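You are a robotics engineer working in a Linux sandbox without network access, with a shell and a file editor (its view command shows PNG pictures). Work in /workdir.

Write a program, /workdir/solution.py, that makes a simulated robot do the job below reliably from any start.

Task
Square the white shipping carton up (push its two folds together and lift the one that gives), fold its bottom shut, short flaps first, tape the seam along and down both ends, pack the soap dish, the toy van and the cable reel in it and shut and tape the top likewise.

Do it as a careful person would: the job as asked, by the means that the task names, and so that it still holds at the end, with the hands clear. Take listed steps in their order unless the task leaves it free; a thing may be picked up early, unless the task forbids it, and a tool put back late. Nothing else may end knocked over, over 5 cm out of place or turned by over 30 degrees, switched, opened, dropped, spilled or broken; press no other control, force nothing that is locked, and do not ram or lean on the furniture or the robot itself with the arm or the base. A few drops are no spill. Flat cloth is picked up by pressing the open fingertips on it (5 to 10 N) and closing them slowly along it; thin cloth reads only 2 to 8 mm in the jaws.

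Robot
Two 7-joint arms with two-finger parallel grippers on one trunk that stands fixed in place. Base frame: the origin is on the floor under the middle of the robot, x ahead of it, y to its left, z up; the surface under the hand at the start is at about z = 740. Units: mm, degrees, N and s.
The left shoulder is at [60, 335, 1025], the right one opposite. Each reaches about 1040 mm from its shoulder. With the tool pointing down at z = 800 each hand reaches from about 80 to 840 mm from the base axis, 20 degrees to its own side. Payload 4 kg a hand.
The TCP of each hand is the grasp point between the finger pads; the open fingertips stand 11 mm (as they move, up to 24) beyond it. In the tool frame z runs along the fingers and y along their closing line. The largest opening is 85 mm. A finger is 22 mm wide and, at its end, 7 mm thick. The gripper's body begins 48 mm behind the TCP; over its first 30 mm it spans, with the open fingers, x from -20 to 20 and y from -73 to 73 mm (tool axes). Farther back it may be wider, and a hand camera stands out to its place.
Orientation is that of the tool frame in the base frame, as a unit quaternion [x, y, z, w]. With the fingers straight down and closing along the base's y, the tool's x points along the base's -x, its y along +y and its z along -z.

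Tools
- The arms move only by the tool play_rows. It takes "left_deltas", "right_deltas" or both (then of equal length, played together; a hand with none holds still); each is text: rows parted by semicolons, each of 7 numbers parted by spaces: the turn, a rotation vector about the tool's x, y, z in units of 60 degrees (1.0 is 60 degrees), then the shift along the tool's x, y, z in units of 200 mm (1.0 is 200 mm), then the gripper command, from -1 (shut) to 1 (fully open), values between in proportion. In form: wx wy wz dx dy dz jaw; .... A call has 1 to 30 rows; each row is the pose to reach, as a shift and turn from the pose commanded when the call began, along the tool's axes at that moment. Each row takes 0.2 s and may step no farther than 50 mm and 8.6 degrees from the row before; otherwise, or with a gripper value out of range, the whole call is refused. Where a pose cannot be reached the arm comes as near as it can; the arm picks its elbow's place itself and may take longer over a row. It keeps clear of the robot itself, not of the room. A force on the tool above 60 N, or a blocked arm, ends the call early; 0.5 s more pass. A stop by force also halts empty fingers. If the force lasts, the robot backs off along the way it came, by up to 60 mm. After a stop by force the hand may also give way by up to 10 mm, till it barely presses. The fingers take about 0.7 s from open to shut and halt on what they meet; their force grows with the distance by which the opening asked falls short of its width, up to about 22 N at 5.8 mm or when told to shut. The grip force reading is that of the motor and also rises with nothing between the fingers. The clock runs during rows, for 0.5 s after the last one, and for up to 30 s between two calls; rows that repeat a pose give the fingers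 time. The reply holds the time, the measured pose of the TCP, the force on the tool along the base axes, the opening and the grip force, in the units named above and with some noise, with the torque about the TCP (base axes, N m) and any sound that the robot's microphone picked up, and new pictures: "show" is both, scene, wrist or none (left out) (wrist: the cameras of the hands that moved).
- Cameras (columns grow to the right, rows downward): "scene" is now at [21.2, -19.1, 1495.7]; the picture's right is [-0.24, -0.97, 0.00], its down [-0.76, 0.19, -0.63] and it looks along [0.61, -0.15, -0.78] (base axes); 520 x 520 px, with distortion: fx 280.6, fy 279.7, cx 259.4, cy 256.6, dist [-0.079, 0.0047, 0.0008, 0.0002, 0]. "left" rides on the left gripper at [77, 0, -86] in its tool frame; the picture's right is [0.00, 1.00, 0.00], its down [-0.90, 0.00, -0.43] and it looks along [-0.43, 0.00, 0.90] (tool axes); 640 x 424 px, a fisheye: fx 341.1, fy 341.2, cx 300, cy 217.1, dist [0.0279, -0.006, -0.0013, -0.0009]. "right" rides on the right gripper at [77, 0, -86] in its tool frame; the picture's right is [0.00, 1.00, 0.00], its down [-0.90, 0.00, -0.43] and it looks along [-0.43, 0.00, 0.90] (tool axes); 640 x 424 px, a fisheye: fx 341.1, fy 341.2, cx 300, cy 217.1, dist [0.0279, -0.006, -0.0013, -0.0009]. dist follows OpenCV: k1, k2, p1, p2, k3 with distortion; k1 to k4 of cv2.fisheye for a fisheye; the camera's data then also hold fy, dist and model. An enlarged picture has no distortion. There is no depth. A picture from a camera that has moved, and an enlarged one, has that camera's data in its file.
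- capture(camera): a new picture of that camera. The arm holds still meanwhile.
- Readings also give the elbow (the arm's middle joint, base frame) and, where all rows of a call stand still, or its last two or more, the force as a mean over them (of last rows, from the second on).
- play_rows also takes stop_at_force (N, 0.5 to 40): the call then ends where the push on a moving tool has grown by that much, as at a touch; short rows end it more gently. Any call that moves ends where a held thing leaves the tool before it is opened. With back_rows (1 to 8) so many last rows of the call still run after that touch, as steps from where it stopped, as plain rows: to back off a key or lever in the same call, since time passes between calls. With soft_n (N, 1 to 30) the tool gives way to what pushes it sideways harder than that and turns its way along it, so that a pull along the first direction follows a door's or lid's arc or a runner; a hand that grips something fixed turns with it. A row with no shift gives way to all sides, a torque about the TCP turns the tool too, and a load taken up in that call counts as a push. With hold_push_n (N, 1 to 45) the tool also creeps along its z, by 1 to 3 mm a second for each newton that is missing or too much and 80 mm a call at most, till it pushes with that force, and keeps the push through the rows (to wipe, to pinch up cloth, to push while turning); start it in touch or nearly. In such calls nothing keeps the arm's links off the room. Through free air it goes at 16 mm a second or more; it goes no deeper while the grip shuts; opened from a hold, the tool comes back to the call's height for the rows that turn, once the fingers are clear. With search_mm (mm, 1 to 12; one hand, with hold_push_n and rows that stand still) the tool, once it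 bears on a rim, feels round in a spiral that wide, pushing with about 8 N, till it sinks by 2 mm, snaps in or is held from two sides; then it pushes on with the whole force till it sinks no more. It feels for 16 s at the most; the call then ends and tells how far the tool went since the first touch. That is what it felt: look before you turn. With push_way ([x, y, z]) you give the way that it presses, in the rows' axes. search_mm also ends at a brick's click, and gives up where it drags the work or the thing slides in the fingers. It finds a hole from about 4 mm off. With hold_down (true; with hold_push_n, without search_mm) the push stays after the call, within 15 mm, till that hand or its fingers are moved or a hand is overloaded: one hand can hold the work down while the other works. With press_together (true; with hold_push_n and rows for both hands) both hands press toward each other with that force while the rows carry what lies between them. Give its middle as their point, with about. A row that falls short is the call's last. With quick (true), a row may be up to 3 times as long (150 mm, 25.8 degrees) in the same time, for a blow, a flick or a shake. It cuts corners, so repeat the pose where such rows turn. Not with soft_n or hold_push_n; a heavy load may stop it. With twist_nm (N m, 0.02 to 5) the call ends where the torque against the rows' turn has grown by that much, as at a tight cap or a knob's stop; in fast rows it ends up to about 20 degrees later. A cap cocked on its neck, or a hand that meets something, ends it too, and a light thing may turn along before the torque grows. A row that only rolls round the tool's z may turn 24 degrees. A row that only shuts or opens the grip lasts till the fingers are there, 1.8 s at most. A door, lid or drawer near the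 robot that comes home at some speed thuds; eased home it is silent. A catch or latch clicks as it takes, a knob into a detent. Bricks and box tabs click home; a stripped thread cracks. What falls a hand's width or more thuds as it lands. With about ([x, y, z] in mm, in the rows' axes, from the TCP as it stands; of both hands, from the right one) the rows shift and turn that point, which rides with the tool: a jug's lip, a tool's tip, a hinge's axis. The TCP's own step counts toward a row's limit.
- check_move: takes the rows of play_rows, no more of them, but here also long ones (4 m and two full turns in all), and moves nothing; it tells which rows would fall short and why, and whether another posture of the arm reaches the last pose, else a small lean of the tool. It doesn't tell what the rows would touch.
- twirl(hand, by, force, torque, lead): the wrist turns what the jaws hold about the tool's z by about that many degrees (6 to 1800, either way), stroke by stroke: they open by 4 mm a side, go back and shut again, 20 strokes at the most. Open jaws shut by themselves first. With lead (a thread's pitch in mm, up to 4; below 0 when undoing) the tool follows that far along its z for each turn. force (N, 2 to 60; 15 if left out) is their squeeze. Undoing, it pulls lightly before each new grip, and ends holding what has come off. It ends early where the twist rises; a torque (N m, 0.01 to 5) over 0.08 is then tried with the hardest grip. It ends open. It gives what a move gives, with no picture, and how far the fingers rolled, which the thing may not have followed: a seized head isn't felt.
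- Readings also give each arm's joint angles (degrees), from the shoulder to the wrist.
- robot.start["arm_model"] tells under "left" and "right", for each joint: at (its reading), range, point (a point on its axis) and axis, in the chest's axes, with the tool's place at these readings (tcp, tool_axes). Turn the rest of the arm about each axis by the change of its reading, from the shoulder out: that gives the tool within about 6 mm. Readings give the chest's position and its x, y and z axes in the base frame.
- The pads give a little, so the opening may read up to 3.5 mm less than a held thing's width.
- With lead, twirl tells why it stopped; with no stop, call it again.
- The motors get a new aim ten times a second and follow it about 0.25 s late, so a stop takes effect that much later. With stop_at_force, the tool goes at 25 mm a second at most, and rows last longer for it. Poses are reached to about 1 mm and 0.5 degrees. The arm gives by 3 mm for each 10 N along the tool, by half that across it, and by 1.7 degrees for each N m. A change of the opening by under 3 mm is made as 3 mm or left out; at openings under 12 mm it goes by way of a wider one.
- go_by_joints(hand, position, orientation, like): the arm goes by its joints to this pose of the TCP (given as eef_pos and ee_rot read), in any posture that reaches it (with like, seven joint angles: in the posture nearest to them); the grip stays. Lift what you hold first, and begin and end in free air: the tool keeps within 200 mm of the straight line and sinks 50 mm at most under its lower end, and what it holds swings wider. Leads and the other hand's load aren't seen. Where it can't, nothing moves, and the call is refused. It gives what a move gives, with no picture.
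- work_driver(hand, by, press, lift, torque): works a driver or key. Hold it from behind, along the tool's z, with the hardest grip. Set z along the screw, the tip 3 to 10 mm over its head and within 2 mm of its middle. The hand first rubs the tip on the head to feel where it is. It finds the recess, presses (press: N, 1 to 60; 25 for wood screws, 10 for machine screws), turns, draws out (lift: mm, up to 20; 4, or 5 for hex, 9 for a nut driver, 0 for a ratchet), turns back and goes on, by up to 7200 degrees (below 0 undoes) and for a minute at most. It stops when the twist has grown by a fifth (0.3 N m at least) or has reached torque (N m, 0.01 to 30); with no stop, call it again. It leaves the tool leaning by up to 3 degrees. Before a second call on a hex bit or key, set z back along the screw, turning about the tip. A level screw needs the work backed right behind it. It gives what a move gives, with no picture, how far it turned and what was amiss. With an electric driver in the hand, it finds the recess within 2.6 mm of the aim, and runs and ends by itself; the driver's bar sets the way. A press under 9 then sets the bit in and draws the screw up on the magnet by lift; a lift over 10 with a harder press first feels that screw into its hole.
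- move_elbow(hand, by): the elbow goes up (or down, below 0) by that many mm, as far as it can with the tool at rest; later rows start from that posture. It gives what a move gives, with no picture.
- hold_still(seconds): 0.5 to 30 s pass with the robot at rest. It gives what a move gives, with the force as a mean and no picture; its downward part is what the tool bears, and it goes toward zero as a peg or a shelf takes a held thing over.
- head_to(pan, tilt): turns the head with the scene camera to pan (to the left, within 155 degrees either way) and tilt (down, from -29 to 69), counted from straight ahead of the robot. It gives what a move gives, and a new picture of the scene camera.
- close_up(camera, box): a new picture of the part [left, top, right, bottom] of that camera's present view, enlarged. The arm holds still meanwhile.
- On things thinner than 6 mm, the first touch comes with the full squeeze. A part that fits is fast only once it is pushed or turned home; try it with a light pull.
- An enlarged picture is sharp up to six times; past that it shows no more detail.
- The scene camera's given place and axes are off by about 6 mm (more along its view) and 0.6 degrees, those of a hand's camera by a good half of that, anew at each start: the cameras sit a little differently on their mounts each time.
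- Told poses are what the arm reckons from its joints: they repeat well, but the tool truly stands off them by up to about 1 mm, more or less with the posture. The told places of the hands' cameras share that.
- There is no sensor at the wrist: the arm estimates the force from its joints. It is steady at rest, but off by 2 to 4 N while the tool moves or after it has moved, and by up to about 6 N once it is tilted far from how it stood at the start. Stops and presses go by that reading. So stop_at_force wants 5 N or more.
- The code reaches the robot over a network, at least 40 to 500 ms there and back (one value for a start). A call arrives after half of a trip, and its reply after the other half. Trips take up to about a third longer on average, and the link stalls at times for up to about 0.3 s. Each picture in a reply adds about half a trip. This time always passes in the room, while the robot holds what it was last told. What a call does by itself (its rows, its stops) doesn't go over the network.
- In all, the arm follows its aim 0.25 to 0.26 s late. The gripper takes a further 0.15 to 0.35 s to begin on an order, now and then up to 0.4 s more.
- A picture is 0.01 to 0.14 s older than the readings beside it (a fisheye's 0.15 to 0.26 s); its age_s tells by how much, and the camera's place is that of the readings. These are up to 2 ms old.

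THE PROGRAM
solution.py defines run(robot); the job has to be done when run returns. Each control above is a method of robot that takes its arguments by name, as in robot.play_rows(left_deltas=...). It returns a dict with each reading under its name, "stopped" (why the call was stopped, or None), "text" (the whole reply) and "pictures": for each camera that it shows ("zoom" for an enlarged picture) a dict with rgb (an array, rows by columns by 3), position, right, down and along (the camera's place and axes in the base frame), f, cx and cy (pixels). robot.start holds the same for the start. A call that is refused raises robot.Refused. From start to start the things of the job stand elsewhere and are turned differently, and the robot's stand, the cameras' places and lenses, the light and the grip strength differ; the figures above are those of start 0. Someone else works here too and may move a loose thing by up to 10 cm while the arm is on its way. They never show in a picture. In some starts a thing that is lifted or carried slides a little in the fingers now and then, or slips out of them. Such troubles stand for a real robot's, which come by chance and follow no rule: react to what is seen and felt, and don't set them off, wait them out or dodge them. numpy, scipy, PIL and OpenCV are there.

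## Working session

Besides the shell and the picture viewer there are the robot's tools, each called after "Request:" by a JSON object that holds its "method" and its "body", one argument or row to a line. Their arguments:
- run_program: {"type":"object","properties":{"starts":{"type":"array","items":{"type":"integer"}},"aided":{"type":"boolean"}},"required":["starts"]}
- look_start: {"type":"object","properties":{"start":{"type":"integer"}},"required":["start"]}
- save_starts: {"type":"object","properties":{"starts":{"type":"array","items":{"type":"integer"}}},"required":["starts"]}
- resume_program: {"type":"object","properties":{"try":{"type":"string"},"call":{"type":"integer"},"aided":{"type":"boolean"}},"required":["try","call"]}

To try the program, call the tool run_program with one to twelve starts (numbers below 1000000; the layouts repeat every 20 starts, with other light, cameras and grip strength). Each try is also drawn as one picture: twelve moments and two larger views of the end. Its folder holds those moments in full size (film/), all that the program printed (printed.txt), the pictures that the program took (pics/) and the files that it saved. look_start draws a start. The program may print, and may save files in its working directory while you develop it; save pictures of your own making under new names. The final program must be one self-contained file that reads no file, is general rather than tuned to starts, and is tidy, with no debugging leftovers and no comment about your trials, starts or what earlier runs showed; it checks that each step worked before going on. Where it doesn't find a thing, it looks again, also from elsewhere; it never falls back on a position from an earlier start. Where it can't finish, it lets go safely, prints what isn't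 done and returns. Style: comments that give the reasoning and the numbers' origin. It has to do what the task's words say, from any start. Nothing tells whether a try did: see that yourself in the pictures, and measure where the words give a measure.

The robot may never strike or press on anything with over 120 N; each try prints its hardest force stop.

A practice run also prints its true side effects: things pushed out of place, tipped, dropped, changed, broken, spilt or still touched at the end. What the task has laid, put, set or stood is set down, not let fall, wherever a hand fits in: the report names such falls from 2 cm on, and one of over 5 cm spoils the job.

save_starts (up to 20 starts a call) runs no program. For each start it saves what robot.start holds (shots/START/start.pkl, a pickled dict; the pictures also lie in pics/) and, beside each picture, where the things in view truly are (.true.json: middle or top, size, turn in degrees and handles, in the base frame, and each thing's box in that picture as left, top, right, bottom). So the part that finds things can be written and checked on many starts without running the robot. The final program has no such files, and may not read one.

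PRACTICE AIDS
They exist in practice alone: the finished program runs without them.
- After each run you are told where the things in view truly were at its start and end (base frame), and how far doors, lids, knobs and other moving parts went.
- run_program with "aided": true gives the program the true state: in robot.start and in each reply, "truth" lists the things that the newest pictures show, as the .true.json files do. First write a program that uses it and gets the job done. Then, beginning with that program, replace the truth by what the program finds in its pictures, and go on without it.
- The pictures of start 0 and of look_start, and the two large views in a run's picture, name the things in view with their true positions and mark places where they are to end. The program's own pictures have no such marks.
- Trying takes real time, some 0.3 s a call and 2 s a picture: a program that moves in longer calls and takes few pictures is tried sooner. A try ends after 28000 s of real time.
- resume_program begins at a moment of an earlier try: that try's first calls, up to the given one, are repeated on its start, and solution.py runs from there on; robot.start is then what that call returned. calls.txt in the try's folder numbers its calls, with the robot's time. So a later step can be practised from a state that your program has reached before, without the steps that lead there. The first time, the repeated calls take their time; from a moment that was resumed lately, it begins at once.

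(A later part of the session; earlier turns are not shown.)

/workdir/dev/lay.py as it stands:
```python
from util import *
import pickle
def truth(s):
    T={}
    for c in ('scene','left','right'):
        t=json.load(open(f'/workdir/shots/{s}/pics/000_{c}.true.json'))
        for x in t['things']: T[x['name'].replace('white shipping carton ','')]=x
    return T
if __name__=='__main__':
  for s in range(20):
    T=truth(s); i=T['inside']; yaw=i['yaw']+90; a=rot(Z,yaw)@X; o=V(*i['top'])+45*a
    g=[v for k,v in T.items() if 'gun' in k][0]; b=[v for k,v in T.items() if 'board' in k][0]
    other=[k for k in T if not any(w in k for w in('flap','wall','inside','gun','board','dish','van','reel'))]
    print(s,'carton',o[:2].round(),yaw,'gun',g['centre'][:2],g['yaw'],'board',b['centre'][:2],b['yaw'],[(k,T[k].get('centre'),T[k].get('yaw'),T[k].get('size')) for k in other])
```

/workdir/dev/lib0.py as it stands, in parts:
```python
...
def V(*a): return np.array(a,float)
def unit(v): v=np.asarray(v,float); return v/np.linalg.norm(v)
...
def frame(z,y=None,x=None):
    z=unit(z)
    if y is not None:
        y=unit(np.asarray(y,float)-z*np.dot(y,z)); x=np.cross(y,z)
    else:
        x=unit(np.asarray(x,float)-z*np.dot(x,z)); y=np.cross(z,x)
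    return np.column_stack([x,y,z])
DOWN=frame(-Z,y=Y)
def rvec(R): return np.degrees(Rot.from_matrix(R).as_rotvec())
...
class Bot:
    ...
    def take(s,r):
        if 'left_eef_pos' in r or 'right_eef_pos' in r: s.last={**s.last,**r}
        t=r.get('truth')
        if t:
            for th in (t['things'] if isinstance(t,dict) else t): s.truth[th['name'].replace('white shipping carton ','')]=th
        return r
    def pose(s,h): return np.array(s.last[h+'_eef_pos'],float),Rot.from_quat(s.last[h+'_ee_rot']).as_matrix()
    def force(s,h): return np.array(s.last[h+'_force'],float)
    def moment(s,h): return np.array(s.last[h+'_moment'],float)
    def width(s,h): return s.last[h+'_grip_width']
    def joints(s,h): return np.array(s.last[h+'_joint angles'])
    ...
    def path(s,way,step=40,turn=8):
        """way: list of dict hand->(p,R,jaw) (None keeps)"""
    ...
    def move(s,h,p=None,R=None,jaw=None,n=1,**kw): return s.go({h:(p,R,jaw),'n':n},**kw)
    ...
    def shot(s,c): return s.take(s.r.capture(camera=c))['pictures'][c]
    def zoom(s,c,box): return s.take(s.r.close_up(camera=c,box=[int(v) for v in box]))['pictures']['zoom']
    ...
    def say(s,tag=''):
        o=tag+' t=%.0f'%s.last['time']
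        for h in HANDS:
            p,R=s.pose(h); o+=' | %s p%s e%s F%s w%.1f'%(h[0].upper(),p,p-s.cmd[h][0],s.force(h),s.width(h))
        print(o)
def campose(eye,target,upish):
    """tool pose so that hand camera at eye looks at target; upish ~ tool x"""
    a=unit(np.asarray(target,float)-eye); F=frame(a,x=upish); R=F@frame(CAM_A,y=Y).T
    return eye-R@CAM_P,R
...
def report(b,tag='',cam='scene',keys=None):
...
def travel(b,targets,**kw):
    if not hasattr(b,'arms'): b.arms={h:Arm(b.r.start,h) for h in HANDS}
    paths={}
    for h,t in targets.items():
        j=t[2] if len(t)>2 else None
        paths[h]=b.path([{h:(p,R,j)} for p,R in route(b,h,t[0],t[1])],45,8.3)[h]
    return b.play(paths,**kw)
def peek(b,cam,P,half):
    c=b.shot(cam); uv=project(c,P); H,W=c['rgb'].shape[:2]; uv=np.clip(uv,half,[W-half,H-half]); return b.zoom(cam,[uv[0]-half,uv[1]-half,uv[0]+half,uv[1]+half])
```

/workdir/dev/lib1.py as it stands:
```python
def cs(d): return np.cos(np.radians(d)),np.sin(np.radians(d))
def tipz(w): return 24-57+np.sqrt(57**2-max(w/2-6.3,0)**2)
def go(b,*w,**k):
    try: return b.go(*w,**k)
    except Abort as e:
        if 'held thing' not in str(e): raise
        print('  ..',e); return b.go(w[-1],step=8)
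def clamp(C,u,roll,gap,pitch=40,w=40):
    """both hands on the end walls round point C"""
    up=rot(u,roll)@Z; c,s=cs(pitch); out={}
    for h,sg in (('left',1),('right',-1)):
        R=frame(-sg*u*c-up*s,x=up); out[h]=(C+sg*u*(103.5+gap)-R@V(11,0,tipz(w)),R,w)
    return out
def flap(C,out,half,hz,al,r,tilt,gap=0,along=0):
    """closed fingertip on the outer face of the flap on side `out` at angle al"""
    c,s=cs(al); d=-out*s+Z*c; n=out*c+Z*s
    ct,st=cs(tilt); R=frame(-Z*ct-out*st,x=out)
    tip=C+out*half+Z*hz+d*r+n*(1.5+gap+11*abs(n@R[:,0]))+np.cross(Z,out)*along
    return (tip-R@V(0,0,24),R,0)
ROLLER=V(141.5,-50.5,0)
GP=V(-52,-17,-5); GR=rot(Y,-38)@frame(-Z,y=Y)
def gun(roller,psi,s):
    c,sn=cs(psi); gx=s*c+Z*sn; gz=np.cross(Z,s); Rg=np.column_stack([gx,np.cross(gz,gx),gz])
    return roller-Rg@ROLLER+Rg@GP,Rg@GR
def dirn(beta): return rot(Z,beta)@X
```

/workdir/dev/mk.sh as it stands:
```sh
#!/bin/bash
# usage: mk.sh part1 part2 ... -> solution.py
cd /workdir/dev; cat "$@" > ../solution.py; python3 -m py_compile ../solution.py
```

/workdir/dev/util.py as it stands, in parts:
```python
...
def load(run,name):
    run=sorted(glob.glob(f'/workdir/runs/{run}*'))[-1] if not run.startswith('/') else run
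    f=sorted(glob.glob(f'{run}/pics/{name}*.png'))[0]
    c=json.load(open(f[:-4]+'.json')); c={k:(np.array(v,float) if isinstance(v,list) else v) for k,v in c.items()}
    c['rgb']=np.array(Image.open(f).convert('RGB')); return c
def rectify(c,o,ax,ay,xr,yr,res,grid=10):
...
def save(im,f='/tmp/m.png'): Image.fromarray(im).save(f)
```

View /tmp/m.png

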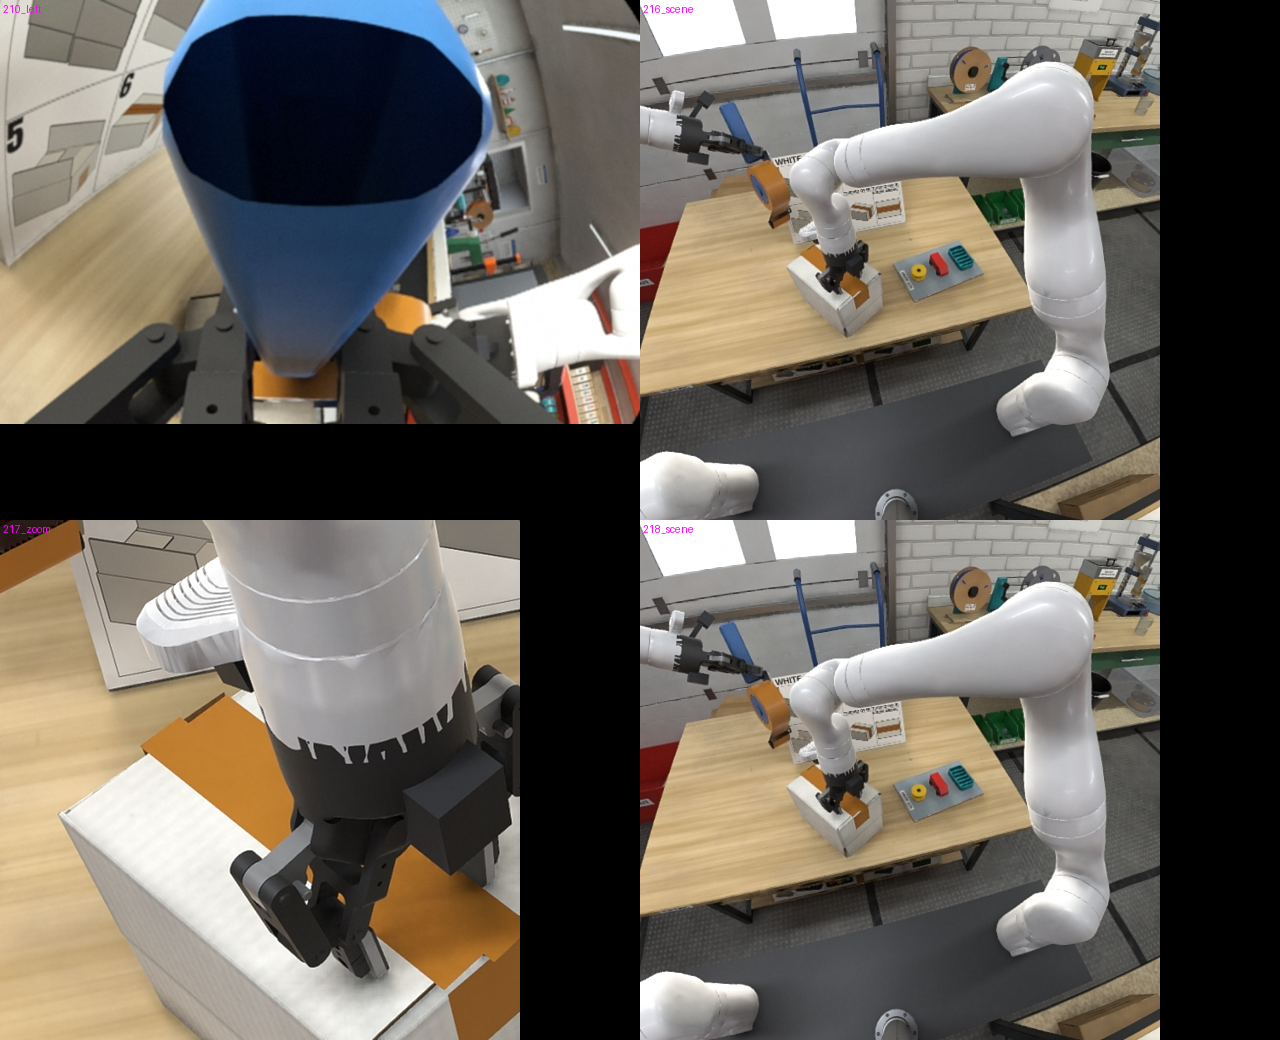

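```bash
cd /workdir/runs; for r in 030 031 032 033; do echo == $r; cut -c1-110 ${r}_start0/printed.txt | grep -v '^hold' ; done | grep -B1 -A1 -E 'snap|==|lifted|away'
cd ../dev; cat > e14.py <<'E'
def main(b):
    t0=time.time(); print('wall',time.strftime('%X'))
    C=V(479,42,861); u=dirn(35); n=np.cross(Z,u)
    b.jaw['right']=60; b.cmd['right']=(b.cmd['right'][0]-Z*8,b.cmd['right'][1])
    def G(uu,z,psi,a=0,F=0):
        N=u*cs(a)[0]-Z*cs(a)[1]; gx=u*cs(psi)[0]+Z*cs(psi)[1]; gy=np.cross(n,gx)
        return {'left':gun(C+u*uu+Z*(53.5+z)+F*(gx*(N@gx)/1.5+gy*(N@gy)/0.38),psi,u)}
    def st(tag,*w,**k):
        r=go(b,*w,**k); p,R=b.pose('left'); print(tag,'e',(p-b.cmd['left'][0])@np.c_[u,n,Z],'F',b.force('left')@np.c_[u,n,Z],'M%.2f'%(b.moment('left')@n),'w',b.width('left'))
    st('over',G(98,19,-135),G(116,18,-145),G(124,4,-152),G(122,-14,-155),step=8)
    st('press',G(115.5,-14,-155,180,6),step=3)
    for z in (-30,-50,-58): st('z%d'%z,G(115.5,z,-155,180,6),step=4)
    st('back',G(130,-58,-155),step=8)
    for psi in (-140,-130,-120,-110): st('psi%d'%psi,G(130,-58,psi),step=4,turn=5)
    st('away',G(160,-58,-115),step=15)
    st('up',G(180,60,-115),G(100,120,-100),step=25)
    b.move('left',b.cmd['left'][0]+n*250)
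    go(b,{'right':(b.cmd['right'][0]+Z*30,)},step=10); 
    b.move('right',b.cmd['right'][0]+Z*170)
    travel(b,{'right':campose(C+u*160+Z*220,C+u*100+Z*20,u)}); b.shot('right'); report(b,'',keys=['bottom'])
    print('wall',time.strftime('%X'),time.time()-t0)
E
./mk.sh lib0.py lib1.py e14.py
```

```text
== 030
u -120 t=283 | L p[ 305.1  -84.1 1035.3] e[1.1 0.3 0.4] F[ 0.4 -0.6 -3.1] w22.0 | R p[537.5  83.9 930.5] e[-0.
--
: frbofl=90.4 babofl=90.4 bawa=92.6 ribofl=91.0 letofl=-0.0 frtofl=0.4 riwa=87.4 batofl=1.2 ritofl=0.0  white 
== 031
   TEXT: heard: rip
--
edge t=290 | L p[ 326.2  -68.7 1100.4] e[-0.   0.4 -0.5] F[ 0.6 -1.1 -2.8] w22.0 | R p[537.4  83.9 930.4] e[-0
   TEXT: heard: snap, rip
down t=291 | L p[ 328.8  -67.4 1093.9] e[0.1 0.  2. ] F[ 1.2 -0.4  3. ] w22.0 | R p[537.4  83.9 930.4] e[-0.7 
--
abort: lebofl=91.8 lewa=87.3 frbofl=90.4 babofl=90.4 bawa=92.7 ribofl=91.0 letofl=-0.0 frtofl=0.4 riwa=87.3 ri
== 032
   TEXT: left hand out of reach, approached as far as the arm can: row 1 (row 1: the arm would meet the other 
--
abort: 
== 033
free e [ 0.2 -0.4  0. ] F [-0.  -0.4 -3.3] M [0.6 0.  0.3] w 22.0 | R -0.1855005995410715 -4.2282379003330295
```

Request:
{"method": "resume_program", "body": {
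  "try": "035_start0",
  "call": 153,
  "aided": true
}}

```text
start 0: the program ran to its end; ended at 365 s after 18 calls; force stops 0; side effects: order gun is still touched; picture: runs/036_start0/film.png
truly, at the start (base frame, mm): soap dish middle [538.0, -370.0, 760.0], turned -170.0 degrees; white shipping carton inside top [429.0, 131.0, 813.0], turned -89.0 degrees; toy van middle [523.0, -286.0, 767.0], turned -170.0 degrees; cable reel middle [510.0, -212.0, 764.0], turned -170.0 degrees; white shipping carton left wall middle [473.0, 162.0, 748.0], turned to 2.0 degrees (shut 90.0, open 0.0); white shipping carton left bottom flap middle [390.0, 160.0, 748.0], turned to 0.0 degrees (shut 90.0, open 0.0); white shipping carton front bottom flap middle [387.0, 130.0, 742.0], turned to 0.0 degrees (shut 90.0, open 0.0); white shipping carton left top flap middle [555.0, 164.0, 748.0], turned to 0.0 degrees (shut 90.0, open 0.0); white shipping carton front top flap middle [560.0, 134.0, 742.0], turned to 0.0 degrees (shut 90.0, open 0.0); white shipping carton back wall middle [476.0, -8.0, 751.0], turned to 178.0 degrees (shut 90.0, open 0.0); white shipping carton back bottom flap middle [390.0, -10.0, 751.0], turned to 0.0 degrees (shut 90.0, open 0.0); white shipping carton back top flap middle [563.0, -6.0, 751.0], turned to 0.0 degrees (shut 90.0, open 0.0); blue tape gun middle [515.0, 356.0, 769.0], turned 11.0 degrees; picking board middle [523.0, -286.0, 744.0], turned -170.0 degrees
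truly, at the end (base frame, mm): white shipping carton middle [440.0, 102.0, 861.0], turned -143.0 degrees; soap dish middle [538.0, -370.0, 760.0], turned -170.0 degrees; white shipping carton inside top [484.0, 45.0, 906.0], turned -143.0 degrees; toy van middle [523.0, -286.0, 767.0], turned -170.0 degrees; cable reel middle [510.0, -212.0, 764.0], turned -170.0 degrees; blue tape gun middle [396.0, 290.0, 1178.0], turned -159.0 degrees; white shipping carton left bottom flap middle [533.0, 84.0, 907.0], turned to 91.8 degrees (shut 90.0, open 0.0); white shipping carton front bottom flap middle [462.0, 74.0, 912.0], turned to 90.3 degrees (shut 90.0, open 0.0); white shipping carton left wall middle [563.0, 104.0, 861.0], turned to 87.3 degrees (shut 90.0, open 0.0); white shipping carton back bottom flap middle [500.0, 12.0, 912.0], turned to 90.3 degrees (shut 90.0, open 0.0); white shipping carton back wall middle [522.0, -16.0, 861.0], turned to 92.7 degrees (shut 90.0, open 0.0); white shipping carton right bottom flap middle [429.0, 2.0, 908.0], turned to 91.0 degrees (shut 90.0, open 0.0); white shipping carton left top flap middle [563.0, 104.0, 779.0], turned to -0.0 degrees (shut 90.0, open 0.0); white shipping carton right wall middle [400.0, -18.0, 861.0], turned to 87.3 degrees (shut 90.0, open 0.0); white shipping carton front top flap middle [441.0, 102.0, 775.0], turned to 0.3 degrees (shut 90.0, open 0.0); white shipping carton right top flap middle [399.0, -18.0, 779.0], turned to 0.0 degrees (shut 90.0, open 0.0)
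truly, parts that move: white shipping carton left wall turns from 90 (shut) to 0 (open) degrees: 2 at the start, 2 to 87.3 on the way, 87.3 at the end; white shipping carton left bottom flap turns from 90 (shut) to 0 (open) degrees: 0 at the start, 0 to 91.8 on the way, 91.8 at the end; white shipping carton front bottom flap turns from 90 (shut) to 0 (open) degrees: 0 at the start, 0 to 90.4 on the way, 90.3 at the end; white shipping carton left top flap turns from 90 (shut) to 0 (open) degrees: 0 at the start, 0 to 0 on the way, -0 at the end; white shipping carton front top flap turns from 90 (shut) to 0 (open) degrees: 0 at the start, 0 to 0.6 on the way, 0.3 at the end; white shipping carton back wall turns from 90 (shut) to 0 (open) degrees: 178 at the start, 92.7 to 178 on the way, 92.7 at the end; white shipping carton back bottom flap turns from 90 (shut) to 0 (open) degrees: 0 at the start, 0 to 90.4 on the way, 90.3 at the end; white shipping carton back top flap turns from 90 (shut) to 0 (open) degrees: 0 at the start, 0 to 0 on the way, 0 at the end
wall 20:42:22
   TEXT: heard: rip
over e [4.4 0.4 0.4] F [-2.6 -1.7 -1.9] M-0.50 w 22.0
press e [4.5 0.2 0.7] F [-0.8 -2.6 -1.4] M-0.68 w 22.0
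z-30 e [ 4.7  0.7 -0.6] F [-0.7 -2.3 -1.3] M-0.57 w 22.0
z-50 e [ 4.7  0.8 -0.3] F [-1.5 -1.6 -1.7] M-0.66 w 22.0
z-58 e [ 4.8  0.6 -0.5] F [-2.7 -0.2 -1.3] M-0.67 w 22.0
back e [4.8 0.5 0.4] F [-1.6 -2.5 -2.5] M-0.45 w 22.0
psi-140 e [ 4.6  0.2 -0.8] F [-0.1 -1.4 -2.1] M-0.41 w 22.0
psi-130 e [ 2.6 -0.  -1.4] F [-1.  -1.8 -2.3] M-0.47 w 22.0
psi-120 e [ 2.7  0.3 -2.5] F [-0.4 -2.4 -3.3] M-0.33 w 22.0
psi-110 e [5.8 0.2 0.4] F [ 4.2 -1.3  1.8] M-0.57 w 22.0
away e [ 2.6 -0.2 -2.1] F [-0.3 -0.5 -3.4] M-0.19 w 22.0
   TEXT: heard: snap
up e [-2.7 -0.3 -4.7] F [-1.2 -0.8 -3. ] M-0.23 w 22.0
: lebofl=91.8 frbofl=90.3 babofl=90.3 ribofl=91.0  white  [440.0, 102.0, 861.0] yaw -143.0 tilt 90 inside [484.0, 45.0, 906.0] yaw -143.0 tilt None
wall 20:44:10 108.26641941070557
```

```bash
cd /workdir/dev
python3 - <<'E'
import sys; sys.path.insert(0,'/workdir/dev')
from lay import *
for s in range(20):
    T=truth(s); st=pickle.load(open(f'/workdir/shots/{s}/start.pkl','rb'))
    z=[v['foot_top_z'][0] for k,v in T.items() if 'foot_top_z' in v and ('gun' in k or 'board' in k)]
    print(s,z,st['left_eef_pos'],st['right_eef_pos'],np.round(st['chest position']),st['head pan, tilt'],np.round(st['pictures']['scene']['position']),np.round(rvec(DOWN.T@Rot.from_quat(st['left_ee_rot']).as_matrix())))
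E
cat > e15.py <<'E'
def main(b):
    t0=time.time(); print('wall',time.strftime('%X'))
    travel(b,{'left':(V(400,430,1100),DOWN,85),'right':(V(400,-330,1100),DOWN,85)})
    b.take(b.r.head_to(pan=5,tilt=58))
    c=b.shot('scene'); b.shot('left'); b.shot('right'); print(b.joints('left'),b.joints('right'))
    print('wall',time.strftime('%X'),b.last['time'])
    if abs(b.r.start['left_eef_pos'][0]-435.8)<.3:
        p=c['position']+c['along']*620+c['right']*-10-c['down']*190; al=unit(p+c['right']*80-c['position'])
        for R,w in ((frame(-c['right'],y=al),55),(frame(-c['right'],x=-al),55)):
            R=frame(np.cross(al,np.cross(R[:,2],al)),y=R[:,1])
            travel(b,{'right':(p,R,w)}); b.say(); peek(b,'scene',p-R[:,2]*110,80); pickle.dump(b.pose('right'),open('pose%d.pkl'%b.last['time'],'wb'))
    print('wall',time.strftime('%X'),time.time()-t0)
E
./mk.sh lib0.py lib1.py e15.py
```

```text
0 [740.0, 740.0] [435.8, 146.2, 1097.9] [398.2, -229.5, 1135.1] [   0.   -0. 1025.] [-13.9, 51.2] [  21.  -19. 1496.] [ 0.  0. -0.]
1 [740.0, 740.0] [485.1, 245.2, 1051.0] [508.4, -192.2, 1018.4] [   0.    0. 1025.] [-2.5, 63.8] [   9.   -3. 1480.] [0. 0. 0.]
2 [740.0] [491.7, 232.5, 986.7] [434.1, -150.0, 1053.3] [   0.   -0. 1025.] [-2.7, 66.4] [   5.   -3. 1477.] [-0. -0.  0.]
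3 [740.0] [453.5, 364.2, 1038.4] [475.5, -561.5, 1016.9] [  -0.    0. 1025.] [15.3, 47.6] [  24.   22. 1501.] [0. 0. 0.]
4 [740.0, 740.0] [491.9, 230.7, 1000.3] [515.0, -172.3, 1040.4] [  -0.   -0. 1025.] [4.9, 60.7] [  12.    6. 1484.] [0. 0. 0.]
5 [740.0, 740.0] [498.2, 344.0, 1078.5] [517.7, -166.1, 1002.1] [  -0.    0. 1025.] [3.4, 62.2] [  11.    4. 1482.] [0. 0. 0.]
6 [740.0] [375.5, 21.2, 1015.5] [498.3, -368.3, 1046.7] [   0.    0. 1025.] [-18.3, 62.4] [   7.  -21. 1481.] [0. 0. 0.]
7 [740.0] [490.5, 234.3, 991.6] [449.4, -97.5, 1038.5] [  -0.    0. 1025.] [4.2, 51.6] [  23.    6. 1495.] [0. 0. 0.]
8 [740.0, 740.0] [431.0, 160.2, 1058.8] [404.3, -219.3, 1109.0] [  -0.    0. 1025.] [-10.0, 61.2] [  11.  -12. 1483.] [ 0. -0.  0.]
9 [740.0, 740.0] [481.6, 252.0, 1022.6] [505.6, -199.4, 1020.3] [   0.    0. 1025.] [-5.1, 63.6] [   9.   -6. 1480.] [ 0.  0. -0.]
10 [740.0, 740.0] [537.4, 80.2, 986.6] [462.9, -285.9, 1020.1] [   0.    0. 1025.] [-15.8, 56.9] [  14.  -20. 1488.] [ 0.  0. -0.]
11 [740.0, 740.0] [489.8, 395.2, 1006.8] [522.1, -151.4, 983.4] [  -0.   -0. 1025.] [7.2, 54.5] [  19.   10. 1491.] [ 0.  0. -0.]
12 [740.0, 740.0] [488.3, 449.3, 1025.0] [451.8, -84.5, 1074.4] [   0.   -0. 1025.] [11.1, 61.0] [  11.   13. 1483.] [0. 0. 0.]
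13 [740.0] [443.6, 121.4, 1114.8] [480.3, -254.3, 1031.1] [  -0.    0. 1025.] [-7.1, 60.6] [  12.   -8. 1484.] [ 0. -0.  0.]
14 [740.0, 740.0] [471.4, 413.5, 1044.7] [448.0, -104.9, 1081.5] [  -0.   -0. 1025.] [5.2, 66.6] [   5.    6. 1477.] [ 0. -0.  0.]
15 [740.0, 740.0] [509.6, 188.6, 1027.5] [402.8, -221.4, 1134.2] [   0.    0. 1025.] [-6.0, 52.4] [  22.   -8. 1494.] [0. 0. 0.]
16 [740.0, 740.0] [490.1, 234.9, 1053.9] [445.6, -114.9, 1115.4] [   0.    0. 1025.] [0.1, 64.3] [   8.    0. 1479.] [0. 0. 0.]
17 [740.0, 740.0] [504.2, 397.1, 1048.7] [453.8, -74.5, 1075.0] [  -0.    0. 1025.] [8.0, 61.0] [  12.   10. 1483.] [-0.  0.  0.]
18 [740.0] [441.0, 131.1, 1063.9] [506.4, -197.6, 978.7] [  -0.    0. 1025.] [0.5, 50.7] [  24.    1. 1496.] [0. 0. 0.]
19 [740.0] [533.2, 105.8, 984.1] [450.6, -303.8, 1056.9] [  -0.    0. 1025.] [-9.6, 68.8] [   1.  -10. 1474.] [ 0.  0. -0.]
```

Request:
{"method": "run_program", "body": {
  "starts": [0,6,13,19],
  "aided": true
}}

```text
start 0: the program ran to its end; ended at 23 s after 12 calls; force stops 0; side effects: none; picture: runs/037_start0/film.png
truly, at the start (base frame, mm): soap dish middle [538.0, -370.0, 760.0], turned -170.0 degrees; white shipping carton inside top [429.0, 131.0, 813.0], turned -89.0 degrees; toy van middle [523.0, -286.0, 767.0], turned -170.0 degrees; cable reel middle [510.0, -212.0, 764.0], turned -170.0 degrees; white shipping carton left wall middle [473.0, 162.0, 748.0], turned to 2.0 degrees (shut 90.0, open 0.0); white shipping carton left bottom flap middle [390.0, 160.0, 748.0], turned to 0.0 degrees (shut 90.0, open 0.0); white shipping carton front bottom flap middle [387.0, 130.0, 742.0], turned to 0.0 degrees (shut 90.0, open 0.0); white shipping carton left top flap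 middle [555.0, 164.0, 748.0], turned to 0.0 degrees (shut 90.0, open 0.0); white shipping carton front top flap middle [560.0, 134.0, 742.0], turned to 0.0 degrees (shut 90.0, open 0.0); white shipping carton back wall middle [476.0, -8.0, 751.0], turned to 178.0 degrees (shut 90.0, open 0.0); white shipping carton back bottom flap middle [390.0, -10.0, 751.0], turned to 0.0 degrees (shut 90.0, open 0.0); white shipping carton back top flap middle [563.0, -6.0, 751.0], turned to 0.0 degrees (shut 90.0, open 0.0); blue tape gun middle [515.0, 356.0, 769.0], turned 11.0 degrees; picking board middle [523.0, -286.0, 744.0], turned -170.0 degrees
truly, at the end (base frame, mm): white shipping carton middle [474.0, 132.0, 742.0], turned -89.0 degrees; soap dish middle [538.0, -370.0, 760.0], turned -170.0 degrees; white shipping carton inside top [429.0, 131.0, 813.0], turned -89.0 degrees; toy van middle [523.0, -286.0, 767.0], turned -170.0 degrees; cable reel middle [510.0, -212.0, 764.0], turned -170.0 degrees; white shipping carton back wall middle [476.0, -8.0, 751.0], turned to 178.0 degrees (shut 90.0, open 0.0); white shipping carton back top flap middle [563.0, -6.0, 751.0], turned to 0.0 degrees (shut 90.0, open 0.0); white shipping carton left wall middle [473.0, 162.0, 748.0], turned to 2.0 degrees (shut 90.0, open 0.0); white shipping carton front top flap middle [560.0, 134.0, 742.0], turned to 0.0 degrees (shut 90.0, open 0.0); white shipping carton left top flap middle [555.0, 164.0, 748.0], turned to 0.0 degrees (shut 90.0, open 0.0); white shipping carton back bottom flap middle [390.0, -10.0, 751.0], turned to 0.0 degrees (shut 90.0, open 0.0); white shipping carton front bottom flap middle [387.0, 130.0, 742.0], turned to 0.0 degrees (shut 90.0, open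 0.0); white shipping carton left bottom flap middle [390.0, 160.0, 748.0], turned to 0.0 degrees (shut 90.0, open 0.0); blue tape gun middle [515.0, 356.0, 769.0], turned 11.0 degrees; carton leaflet middle [852.0, -26.0, 873.0], turned -88.0 degrees
truly, parts that move: white shipping carton left wall turns from 90 (shut) to 0 (open) degrees: 2 at the start, 2 to 2 on the way, 2 at the end; white shipping carton left bottom flap turns from 90 (shut) to 0 (open) degrees: 0 at the start, 0 to 0 on the way, 0 at the end; white shipping carton front bottom flap turns from 90 (shut) to 0 (open) degrees: 0 at the start, 0 to 0 on the way, 0 at the end; white shipping carton left top flap turns from 90 (shut) to 0 (open) degrees: 0 at the start, 0 to 0 on the way, 0 at the end; white shipping carton front top flap turns from 90 (shut) to 0 (open) degrees: 0 at the start, 0 to 0 on the way, 0 at the end; white shipping carton back wall turns from 90 (shut) to 0 (open) degrees: 178 at the start, 178 to 178 on the way, 178 at the end; white shipping carton back bottom flap turns from 90 (shut) to 0 (open) degrees: 0 at the start, 0 to 0 on the way, 0 at the end; white shipping carton back top flap turns from 90 (shut) to 0 (open) degrees: 0 at the start, 0 to 0 on the way, 0 at the end
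wall 20:49:37
[  -0.8    5.4   17.9   91.    -1.8   83.7 -160.9] [-62.3  28.  -95.2  91.3  28.   91.2 147.2]
wall 20:49:54 11.6
 t=18 | L p[ 400.4  430.2 1100.3] e[0.4 0.2 0.3] F[-0.1 -2.2 -0.3] w85.0 | R p[ 503.7   59.3 1062.5] e[ 0.5 -0.1  0.3] F[-0.3  0.3 -1.2] w55.3
 t=22 | L p[ 400.4  430.1 1100.3] e[0.4 0.1 0.3] F[ 0.  -2.3 -0.5] w85.0 | R p[ 503.9   58.9 1062.3] e[ 0.7 -0.5  0.1] F[-0.2  0.  -0.6] w55.3
wall 20:50:07 30.380960941314697

start 6: the program ran to its end; ended at 13 s after 6 calls; force stops 0; side effects: none; picture: runs/037_start6/film.png
truly, at the start (base frame, mm): soap dish middle [435.0, -443.0, 760.0], turned 177.0 degrees; white shipping carton inside top [295.0, 20.0, 813.0], turned -93.0 degrees; toy van middle [440.0, -359.0, 767.0], turned 177.0 degrees; cable reel middle [445.0, -284.0, 764.0], turned 177.0 degrees; white shipping carton left wall middle [341.0, 48.0, 748.0], turned to 2.0 degrees (shut 90.0, open 0.0); white shipping carton left top flap middle [423.0, 43.0, 748.0], turned to 0.0 degrees (shut 90.0, open 0.0); white shipping carton front top flap middle [425.0, 13.0, 742.0], turned to 0.0 degrees (shut 90.0, open 0.0); white shipping carton left bottom flap middle [259.0, 52.0, 748.0], turned to 0.0 degrees (shut 90.0, open 0.0); white shipping carton front bottom flap middle [253.0, 22.0, 742.0], turned to 0.0 degrees (shut 90.0, open 0.0); white shipping carton back wall middle [332.0, -122.0, 751.0], turned to 178.0 degrees (shut 90.0, open 0.0); white shipping carton back top flap middle [418.0, -127.0, 751.0], turned to 0.0 degrees (shut 90.0, open 0.0); picking board middle [440.0, -359.0, 744.0], turned 177.0 degrees; white shipping carton right wall middle [330.0, -152.0, 744.0], turned to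 2.0 degrees (shut 90.0, open 0.0); white shipping carton back bottom flap middle [246.0, -117.0, 751.0], turned to 0.0 degrees (shut 90.0, open 0.0); white shipping carton right top flap middle [413.0, -156.0, 744.0], turned to -0.0 degrees (shut 90.0, open 0.0); white shipping carton right bottom flap middle [248.0, -148.0, 744.0], turned to -0.0 degrees (shut 90.0, open 0.0)
truly, at the end (base frame, mm): white shipping carton middle [339.0, 18.0, 742.0], turned -93.0 degrees; soap dish middle [435.0, -443.0, 760.0], turned 177.0 degrees; white shipping carton inside top [295.0, 20.0, 813.0], turned -93.0 degrees; toy van middle [440.0, -359.0, 767.0], turned 177.0 degrees; cable reel middle [445.0, -284.0, 764.0], turned 177.0 degrees; blue tape gun middle [455.0, 354.0, 769.0], turned -7.0 degrees; picking board middle [440.0, -359.0, 744.0], turned 177.0 degrees; white shipping carton right wall middle [330.0, -152.0, 744.0], turned to 2.0 degrees (shut 90.0, open 0.0); white shipping carton back top flap middle [418.0, -127.0, 751.0], turned to 0.0 degrees (shut 90.0, open 0.0); white shipping carton back wall middle [332.0, -122.0, 751.0], turned to 178.0 degrees (shut 90.0, open 0.0); white shipping carton right bottom flap middle [248.0, -148.0, 744.0], turned to -0.0 degrees (shut 90.0, open 0.0); white shipping carton back bottom flap middle [246.0, -117.0, 751.0], turned to 0.0 degrees (shut 90.0, open 0.0)
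truly, parts that move: white shipping carton left wall turns from 90 (shut) to 0 (open) degrees: 2 at the start, 2 to 2 on the way, 2 at the end; white shipping carton left top flap turns from 90 (shut) to 0 (open) degrees: 0 at the start, 0 to 0 on the way, 0 at the end; white shipping carton front top flap turns from 90 (shut) to 0 (open) degrees: 0 at the start, 0 to 0 on the way, 0 at the end; white shipping carton left bottom flap turns from 90 (shut) to 0 (open) degrees: 0 at the start, 0 to 0 on the way, 0 at the end; white shipping carton front bottom flap turns from 90 (shut) to 0 (open) degrees: 0 at the start, 0 to 0 on the way, 0 at the end; white shipping carton back wall turns from 90 (shut) to 0 (open) degrees: 178 at the start, 178 to 178 on the way, 178 at the end; white shipping carton back top flap turns from 90 (shut) to 0 (open) degrees: 0 at the start, 0 to 0 on the way, 0 at the end; white shipping carton right wall turns from 90 (shut) to 0 (open) degrees: 2 at the start, 2 to 2 on the way, 2 at the end
wall 20:49:37
[  28.2    6.6   51.4   91.8   -5.3   84.2 -156.2] [  70.8    8.2   82.1   94.4   -8.2   84.4 -167.9]
wall 20:49:54 12.1
wall 20:49:54 17.05379343032837

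start 13: the program ran to its end; ended at 6 s after 5 calls; force stops 0; side effects: none; picture: runs/037_start13/film.png
truly, at the start (base frame, mm): soap dish middle [497.0, -267.0, 760.0], turned 39.0 degrees; white shipping carton inside top [395.0, 110.0, 813.0], turned -90.0 degrees; toy van middle [550.0, -333.0, 767.0], turned 39.0 degrees; cable reel middle [597.0, -392.0, 764.0], turned 39.0 degrees; picking board middle [550.0, -333.0, 744.0], turned 39.0 degrees; white shipping carton right wall middle [440.0, -60.0, 744.0], turned to 2.0 degrees (shut 90.0, open 0.0); white shipping carton right top flap middle [522.0, -60.0, 744.0], turned to -0.0 degrees (shut 90.0, open 0.0); white shipping carton back wall middle [440.0, -30.0, 751.0], turned to 178.0 degrees (shut 90.0, open 0.0); white shipping carton back top flap middle [526.0, -30.0, 751.0], turned to 0.0 degrees (shut 90.0, open 0.0); white shipping carton left wall middle [440.0, 140.0, 748.0], turned to 2.0 degrees (shut 90.0, open 0.0); white shipping carton right bottom flap middle [358.0, -60.0, 744.0], turned to -0.0 degrees (shut 90.0, open 0.0); white shipping carton left top flap middle [522.0, 140.0, 748.0], turned to 0.0 degrees (shut 90.0, open 0.0); white shipping carton left bottom flap middle [358.0, 140.0, 748.0], turned to 0.0 degrees (shut 90.0, open 0.0); white shipping carton back bottom flap middle [354.0, -30.0, 751.0], turned to 0.0 degrees (shut 90.0, open 0.0); white shipping carton front top flap middle [526.0, 110.0, 742.0], turned to 0.0 degrees (shut 90.0, open 0.0); white shipping carton front bottom flap middle [354.0, 110.0, 742.0], turned to 0.0 degrees (shut 90.0, open 0.0)
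truly, at the end (base frame, mm): white shipping carton middle [440.0, 110.0, 742.0], turned -90.0 degrees; soap dish middle [497.0, -267.0, 760.0], turned 39.0 degrees; white shipping carton inside top [395.0, 110.0, 813.0], turned -90.0 degrees; toy van middle [550.0, -333.0, 767.0], turned 39.0 degrees; cable reel middle [597.0, -392.0, 764.0], turned 39.0 degrees; blue tape gun middle [462.0, 319.0, 769.0], turned -6.0 degrees; picking board middle [550.0, -333.0, 744.0], turned 39.0 degrees; white shipping carton right wall middle [440.0, -60.0, 744.0], turned to 2.0 degrees (shut 90.0, open 0.0); white shipping carton right bottom flap middle [358.0, -60.0, 744.0], turned to -0.0 degrees (shut 90.0, open 0.0)
truly, parts that move: white shipping carton right wall turns from 90 (shut) to 0 (open) degrees: 2 at the start, 2 to 2 on the way, 2 at the end; white shipping carton right top flap turns from 90 (shut) to 0 (open) degrees: -0 at the start, -0 to -0 on the way, -0 at the end; white shipping carton back wall turns from 90 (shut) to 0 (open) degrees: 178 at the start, 178 to 178 on the way, 178 at the end; white shipping carton back top flap turns from 90 (shut) to 0 (open) degrees: 0 at the start, 0 to 0 on the way, 0 at the end; white shipping carton left wall turns from 90 (shut) to 0 (open) degrees: 2 at the start, 2 to 2 on the way, 2 at the end; white shipping carton right bottom flap turns from 90 (shut) to 0 (open) degrees: -0 at the start, -0 to -0 on the way, -0 at the end; white shipping carton left top flap turns from 90 (shut) to 0 (open) degrees: 0 at the start, 0 to 0 on the way, 0 at the end; white shipping carton left bottom flap turns from 90 (shut) to 0 (open) degrees: 0 at the start, 0 to 0 on the way, 0 at the end
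wall 20:49:32
[-73.9  19.5 -78.5  89.   19.2  87.1 175.2] [-51.5   9.2 -59.6  91.4   7.9  84.  171.4]
wall 20:49:41 5.0
wall 20:49:41 9.278104782104492

start 19: the program ran to its end; ended at 14 s after 6 calls; force stops 0; side effects: none; picture: runs/037_start19/film.png
truly, at the start (base frame, mm): soap dish middle [510.0, -323.0, 760.0], turned -102.0 degrees; white shipping carton inside top [324.0, 112.0, 813.0], turned -86.0 degrees; toy van middle [427.0, -305.0, 767.0], turned -102.0 degrees; cable reel middle [353.0, -290.0, 764.0], turned -102.0 degrees; white shipping carton left top flap middle [449.0, 152.0, 748.0], turned to 0.0 degrees (shut 90.0, open 0.0); white shipping carton front top flap middle [455.0, 122.0, 742.0], turned to 0.0 degrees (shut 90.0, open 0.0); white shipping carton back top flap middle [466.0, -18.0, 751.0], turned to 0.0 degrees (shut 90.0, open 0.0); carton leaflet middle [752.0, -8.0, 873.0], turned -70.0 degrees; white shipping carton left wall middle [367.0, 145.0, 748.0], turned to 2.0 degrees (shut 90.0, open 0.0); white shipping carton right top flap middle [464.0, -48.0, 744.0], turned to -0.0 degrees (shut 90.0, open 0.0); white shipping carton back wall middle [379.0, -24.0, 751.0], turned to 178.0 degrees (shut 90.0, open 0.0); picking board middle [427.0, -305.0, 744.0], turned -102.0 degrees; white shipping carton right wall middle [382.0, -54.0, 744.0], turned to 2.0 degrees (shut 90.0, open 0.0); white shipping carton left bottom flap middle [284.0, 139.0, 748.0], turned to 0.0 degrees (shut 90.0, open 0.0); white shipping carton front bottom flap middle [283.0, 109.0, 742.0], turned to 0.0 degrees (shut 90.0, open 0.0); white shipping carton back bottom flap middle [293.0, -31.0, 751.0], turned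 to 0.0 degrees (shut 90.0, open 0.0)
truly, at the end (base frame, mm): white shipping carton middle [369.0, 115.0, 742.0], turned -86.0 degrees; soap dish middle [510.0, -323.0, 760.0], turned -102.0 degrees; white shipping carton inside top [324.0, 112.0, 813.0], turned -86.0 degrees; toy van middle [427.0, -305.0, 767.0], turned -102.0 degrees; cable reel middle [353.0, -290.0, 764.0], turned -102.0 degrees; blue tape gun middle [428.0, 390.0, 769.0], turned 14.0 degrees; picking board middle [427.0, -305.0, 744.0], turned -102.0 degrees; white shipping carton right wall middle [382.0, -54.0, 744.0], turned to 2.0 degrees (shut 90.0, open 0.0)
truly, parts that move: white shipping carton left top flap turns from 90 (shut) to 0 (open) degrees: 0 at the start, 0 to 0 on the way, 0 at the end; white shipping carton front top flap turns from 90 (shut) to 0 (open) degrees: 0 at the start, 0 to 0 on the way, 0 at the end; white shipping carton back top flap turns from 90 (shut) to 0 (open) degrees: 0 at the start, 0 to 0 on the way, 0 at the end; white shipping carton left wall turns from 90 (shut) to 0 (open) degrees: 2 at the start, 2 to 2 on the way, 2 at the end; white shipping carton right top flap turns from 90 (shut) to 0 (open) degrees: -0 at the start, -0 to -0 on the way, -0 at the end; white shipping carton back wall turns from 90 (shut) to 0 (open) degrees: 178 at the start, 178 to 178 on the way, 178 at the end; white shipping carton right wall turns from 90 (shut) to 0 (open) degrees: 2 at the start, 2 to 2 on the way, 2 at the end; white shipping carton left bottom flap turns from 90 (shut) to 0 (open) degrees: 0 at the start, 0 to 0 on the way, 0 at the end
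wall 20:49:33
[  12.5    5.7   33.    91.3   -3.3   84.  -159.1] [-61.1  31.  -98.2  91.2  30.8  93.2 143.4]
wall 20:49:50 12.1
wall 20:49:50 17.645418643951416
```

```bash
cd /workdir; ls runs/037_start0 runs/037_start0/pics; cat > /tmp/a.py <<'E'
import sys; sys.path.insert(0,'/workdir/dev')
from util import *
import pickle
d='/workdir/runs/037_start0'
ps=sorted(glob.glob(d+'/pose*.pkl')+glob.glob(d+'/*/pose*.pkl')); zs=sorted(glob.glob(d+'/pics/*zoom.png'))
ims=[]
for k,(pf,zf) in enumerate(zip(ps,zs)):
    p,R=pickle.load(open(pf,'rb')); c=load(d,zf.split('/')[-1][:-4])
    ims.append(rectify(c,p,R[:,2],R[:,k],(-280,50),(-120,120),0.4,10))
save(np.vstack(ims))
E
python3 /tmp/a.py
```

```text
runs/037_start0:
calls.txt
film
film.png
pics
pose18.pkl
pose22.pkl
printed.txt
solution.py

runs/037_start0/pics:
000_left.json
000_left.png
000_right.json
000_right.png
000_scene.json
000_scene.png
004_scene.json
004_scene.png
005_scene.json
005_scene.png
006_left.json
006_left.png
007_right.json
007_right.png
010_scene.json
010_scene.png
011_zoom.json
011_zoom.png
013_scene.json
013_scene.png
014_zoom.json
014_zoom.png
```

View /tmp/m.png

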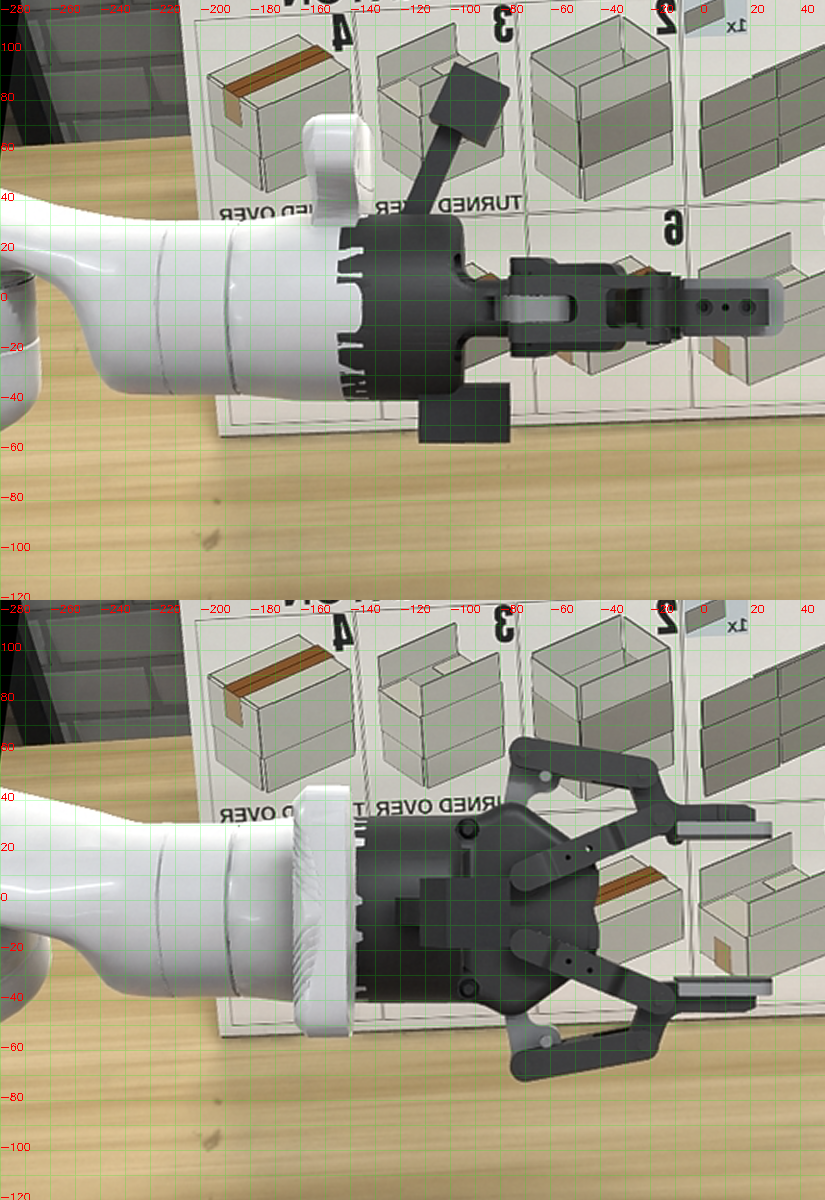

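```bash
cd /workdir
python3 - <<'E'
import sys; sys.path.insert(0,'/workdir/dev')
from util import *
rows=[]
for s in (0,6,19):
    d=f'/workdir/runs/037_start{s}'
    fs=sorted(glob.glob(d+'/pics/*.png')); n=[f for f in fs if not f.split('/')[-1].startswith('000')]
    sc=[f for f in n if 'scene' in f][1]; l=[f for f in n if 'left' in f][0]; r=[f for f in n if 'right' in f][0]
    ims=[np.array(Image.open(f).convert('RGB')) for f in (l,sc,r)]
    rows.append(np.hstack([cv2.resize(i,(int(i.shape[1]*380/i.shape[0]),380),interpolation=cv2.INTER_AREA) for i in ims]))
save(np.vstack(rows))
E
```

```text
(no output)
```

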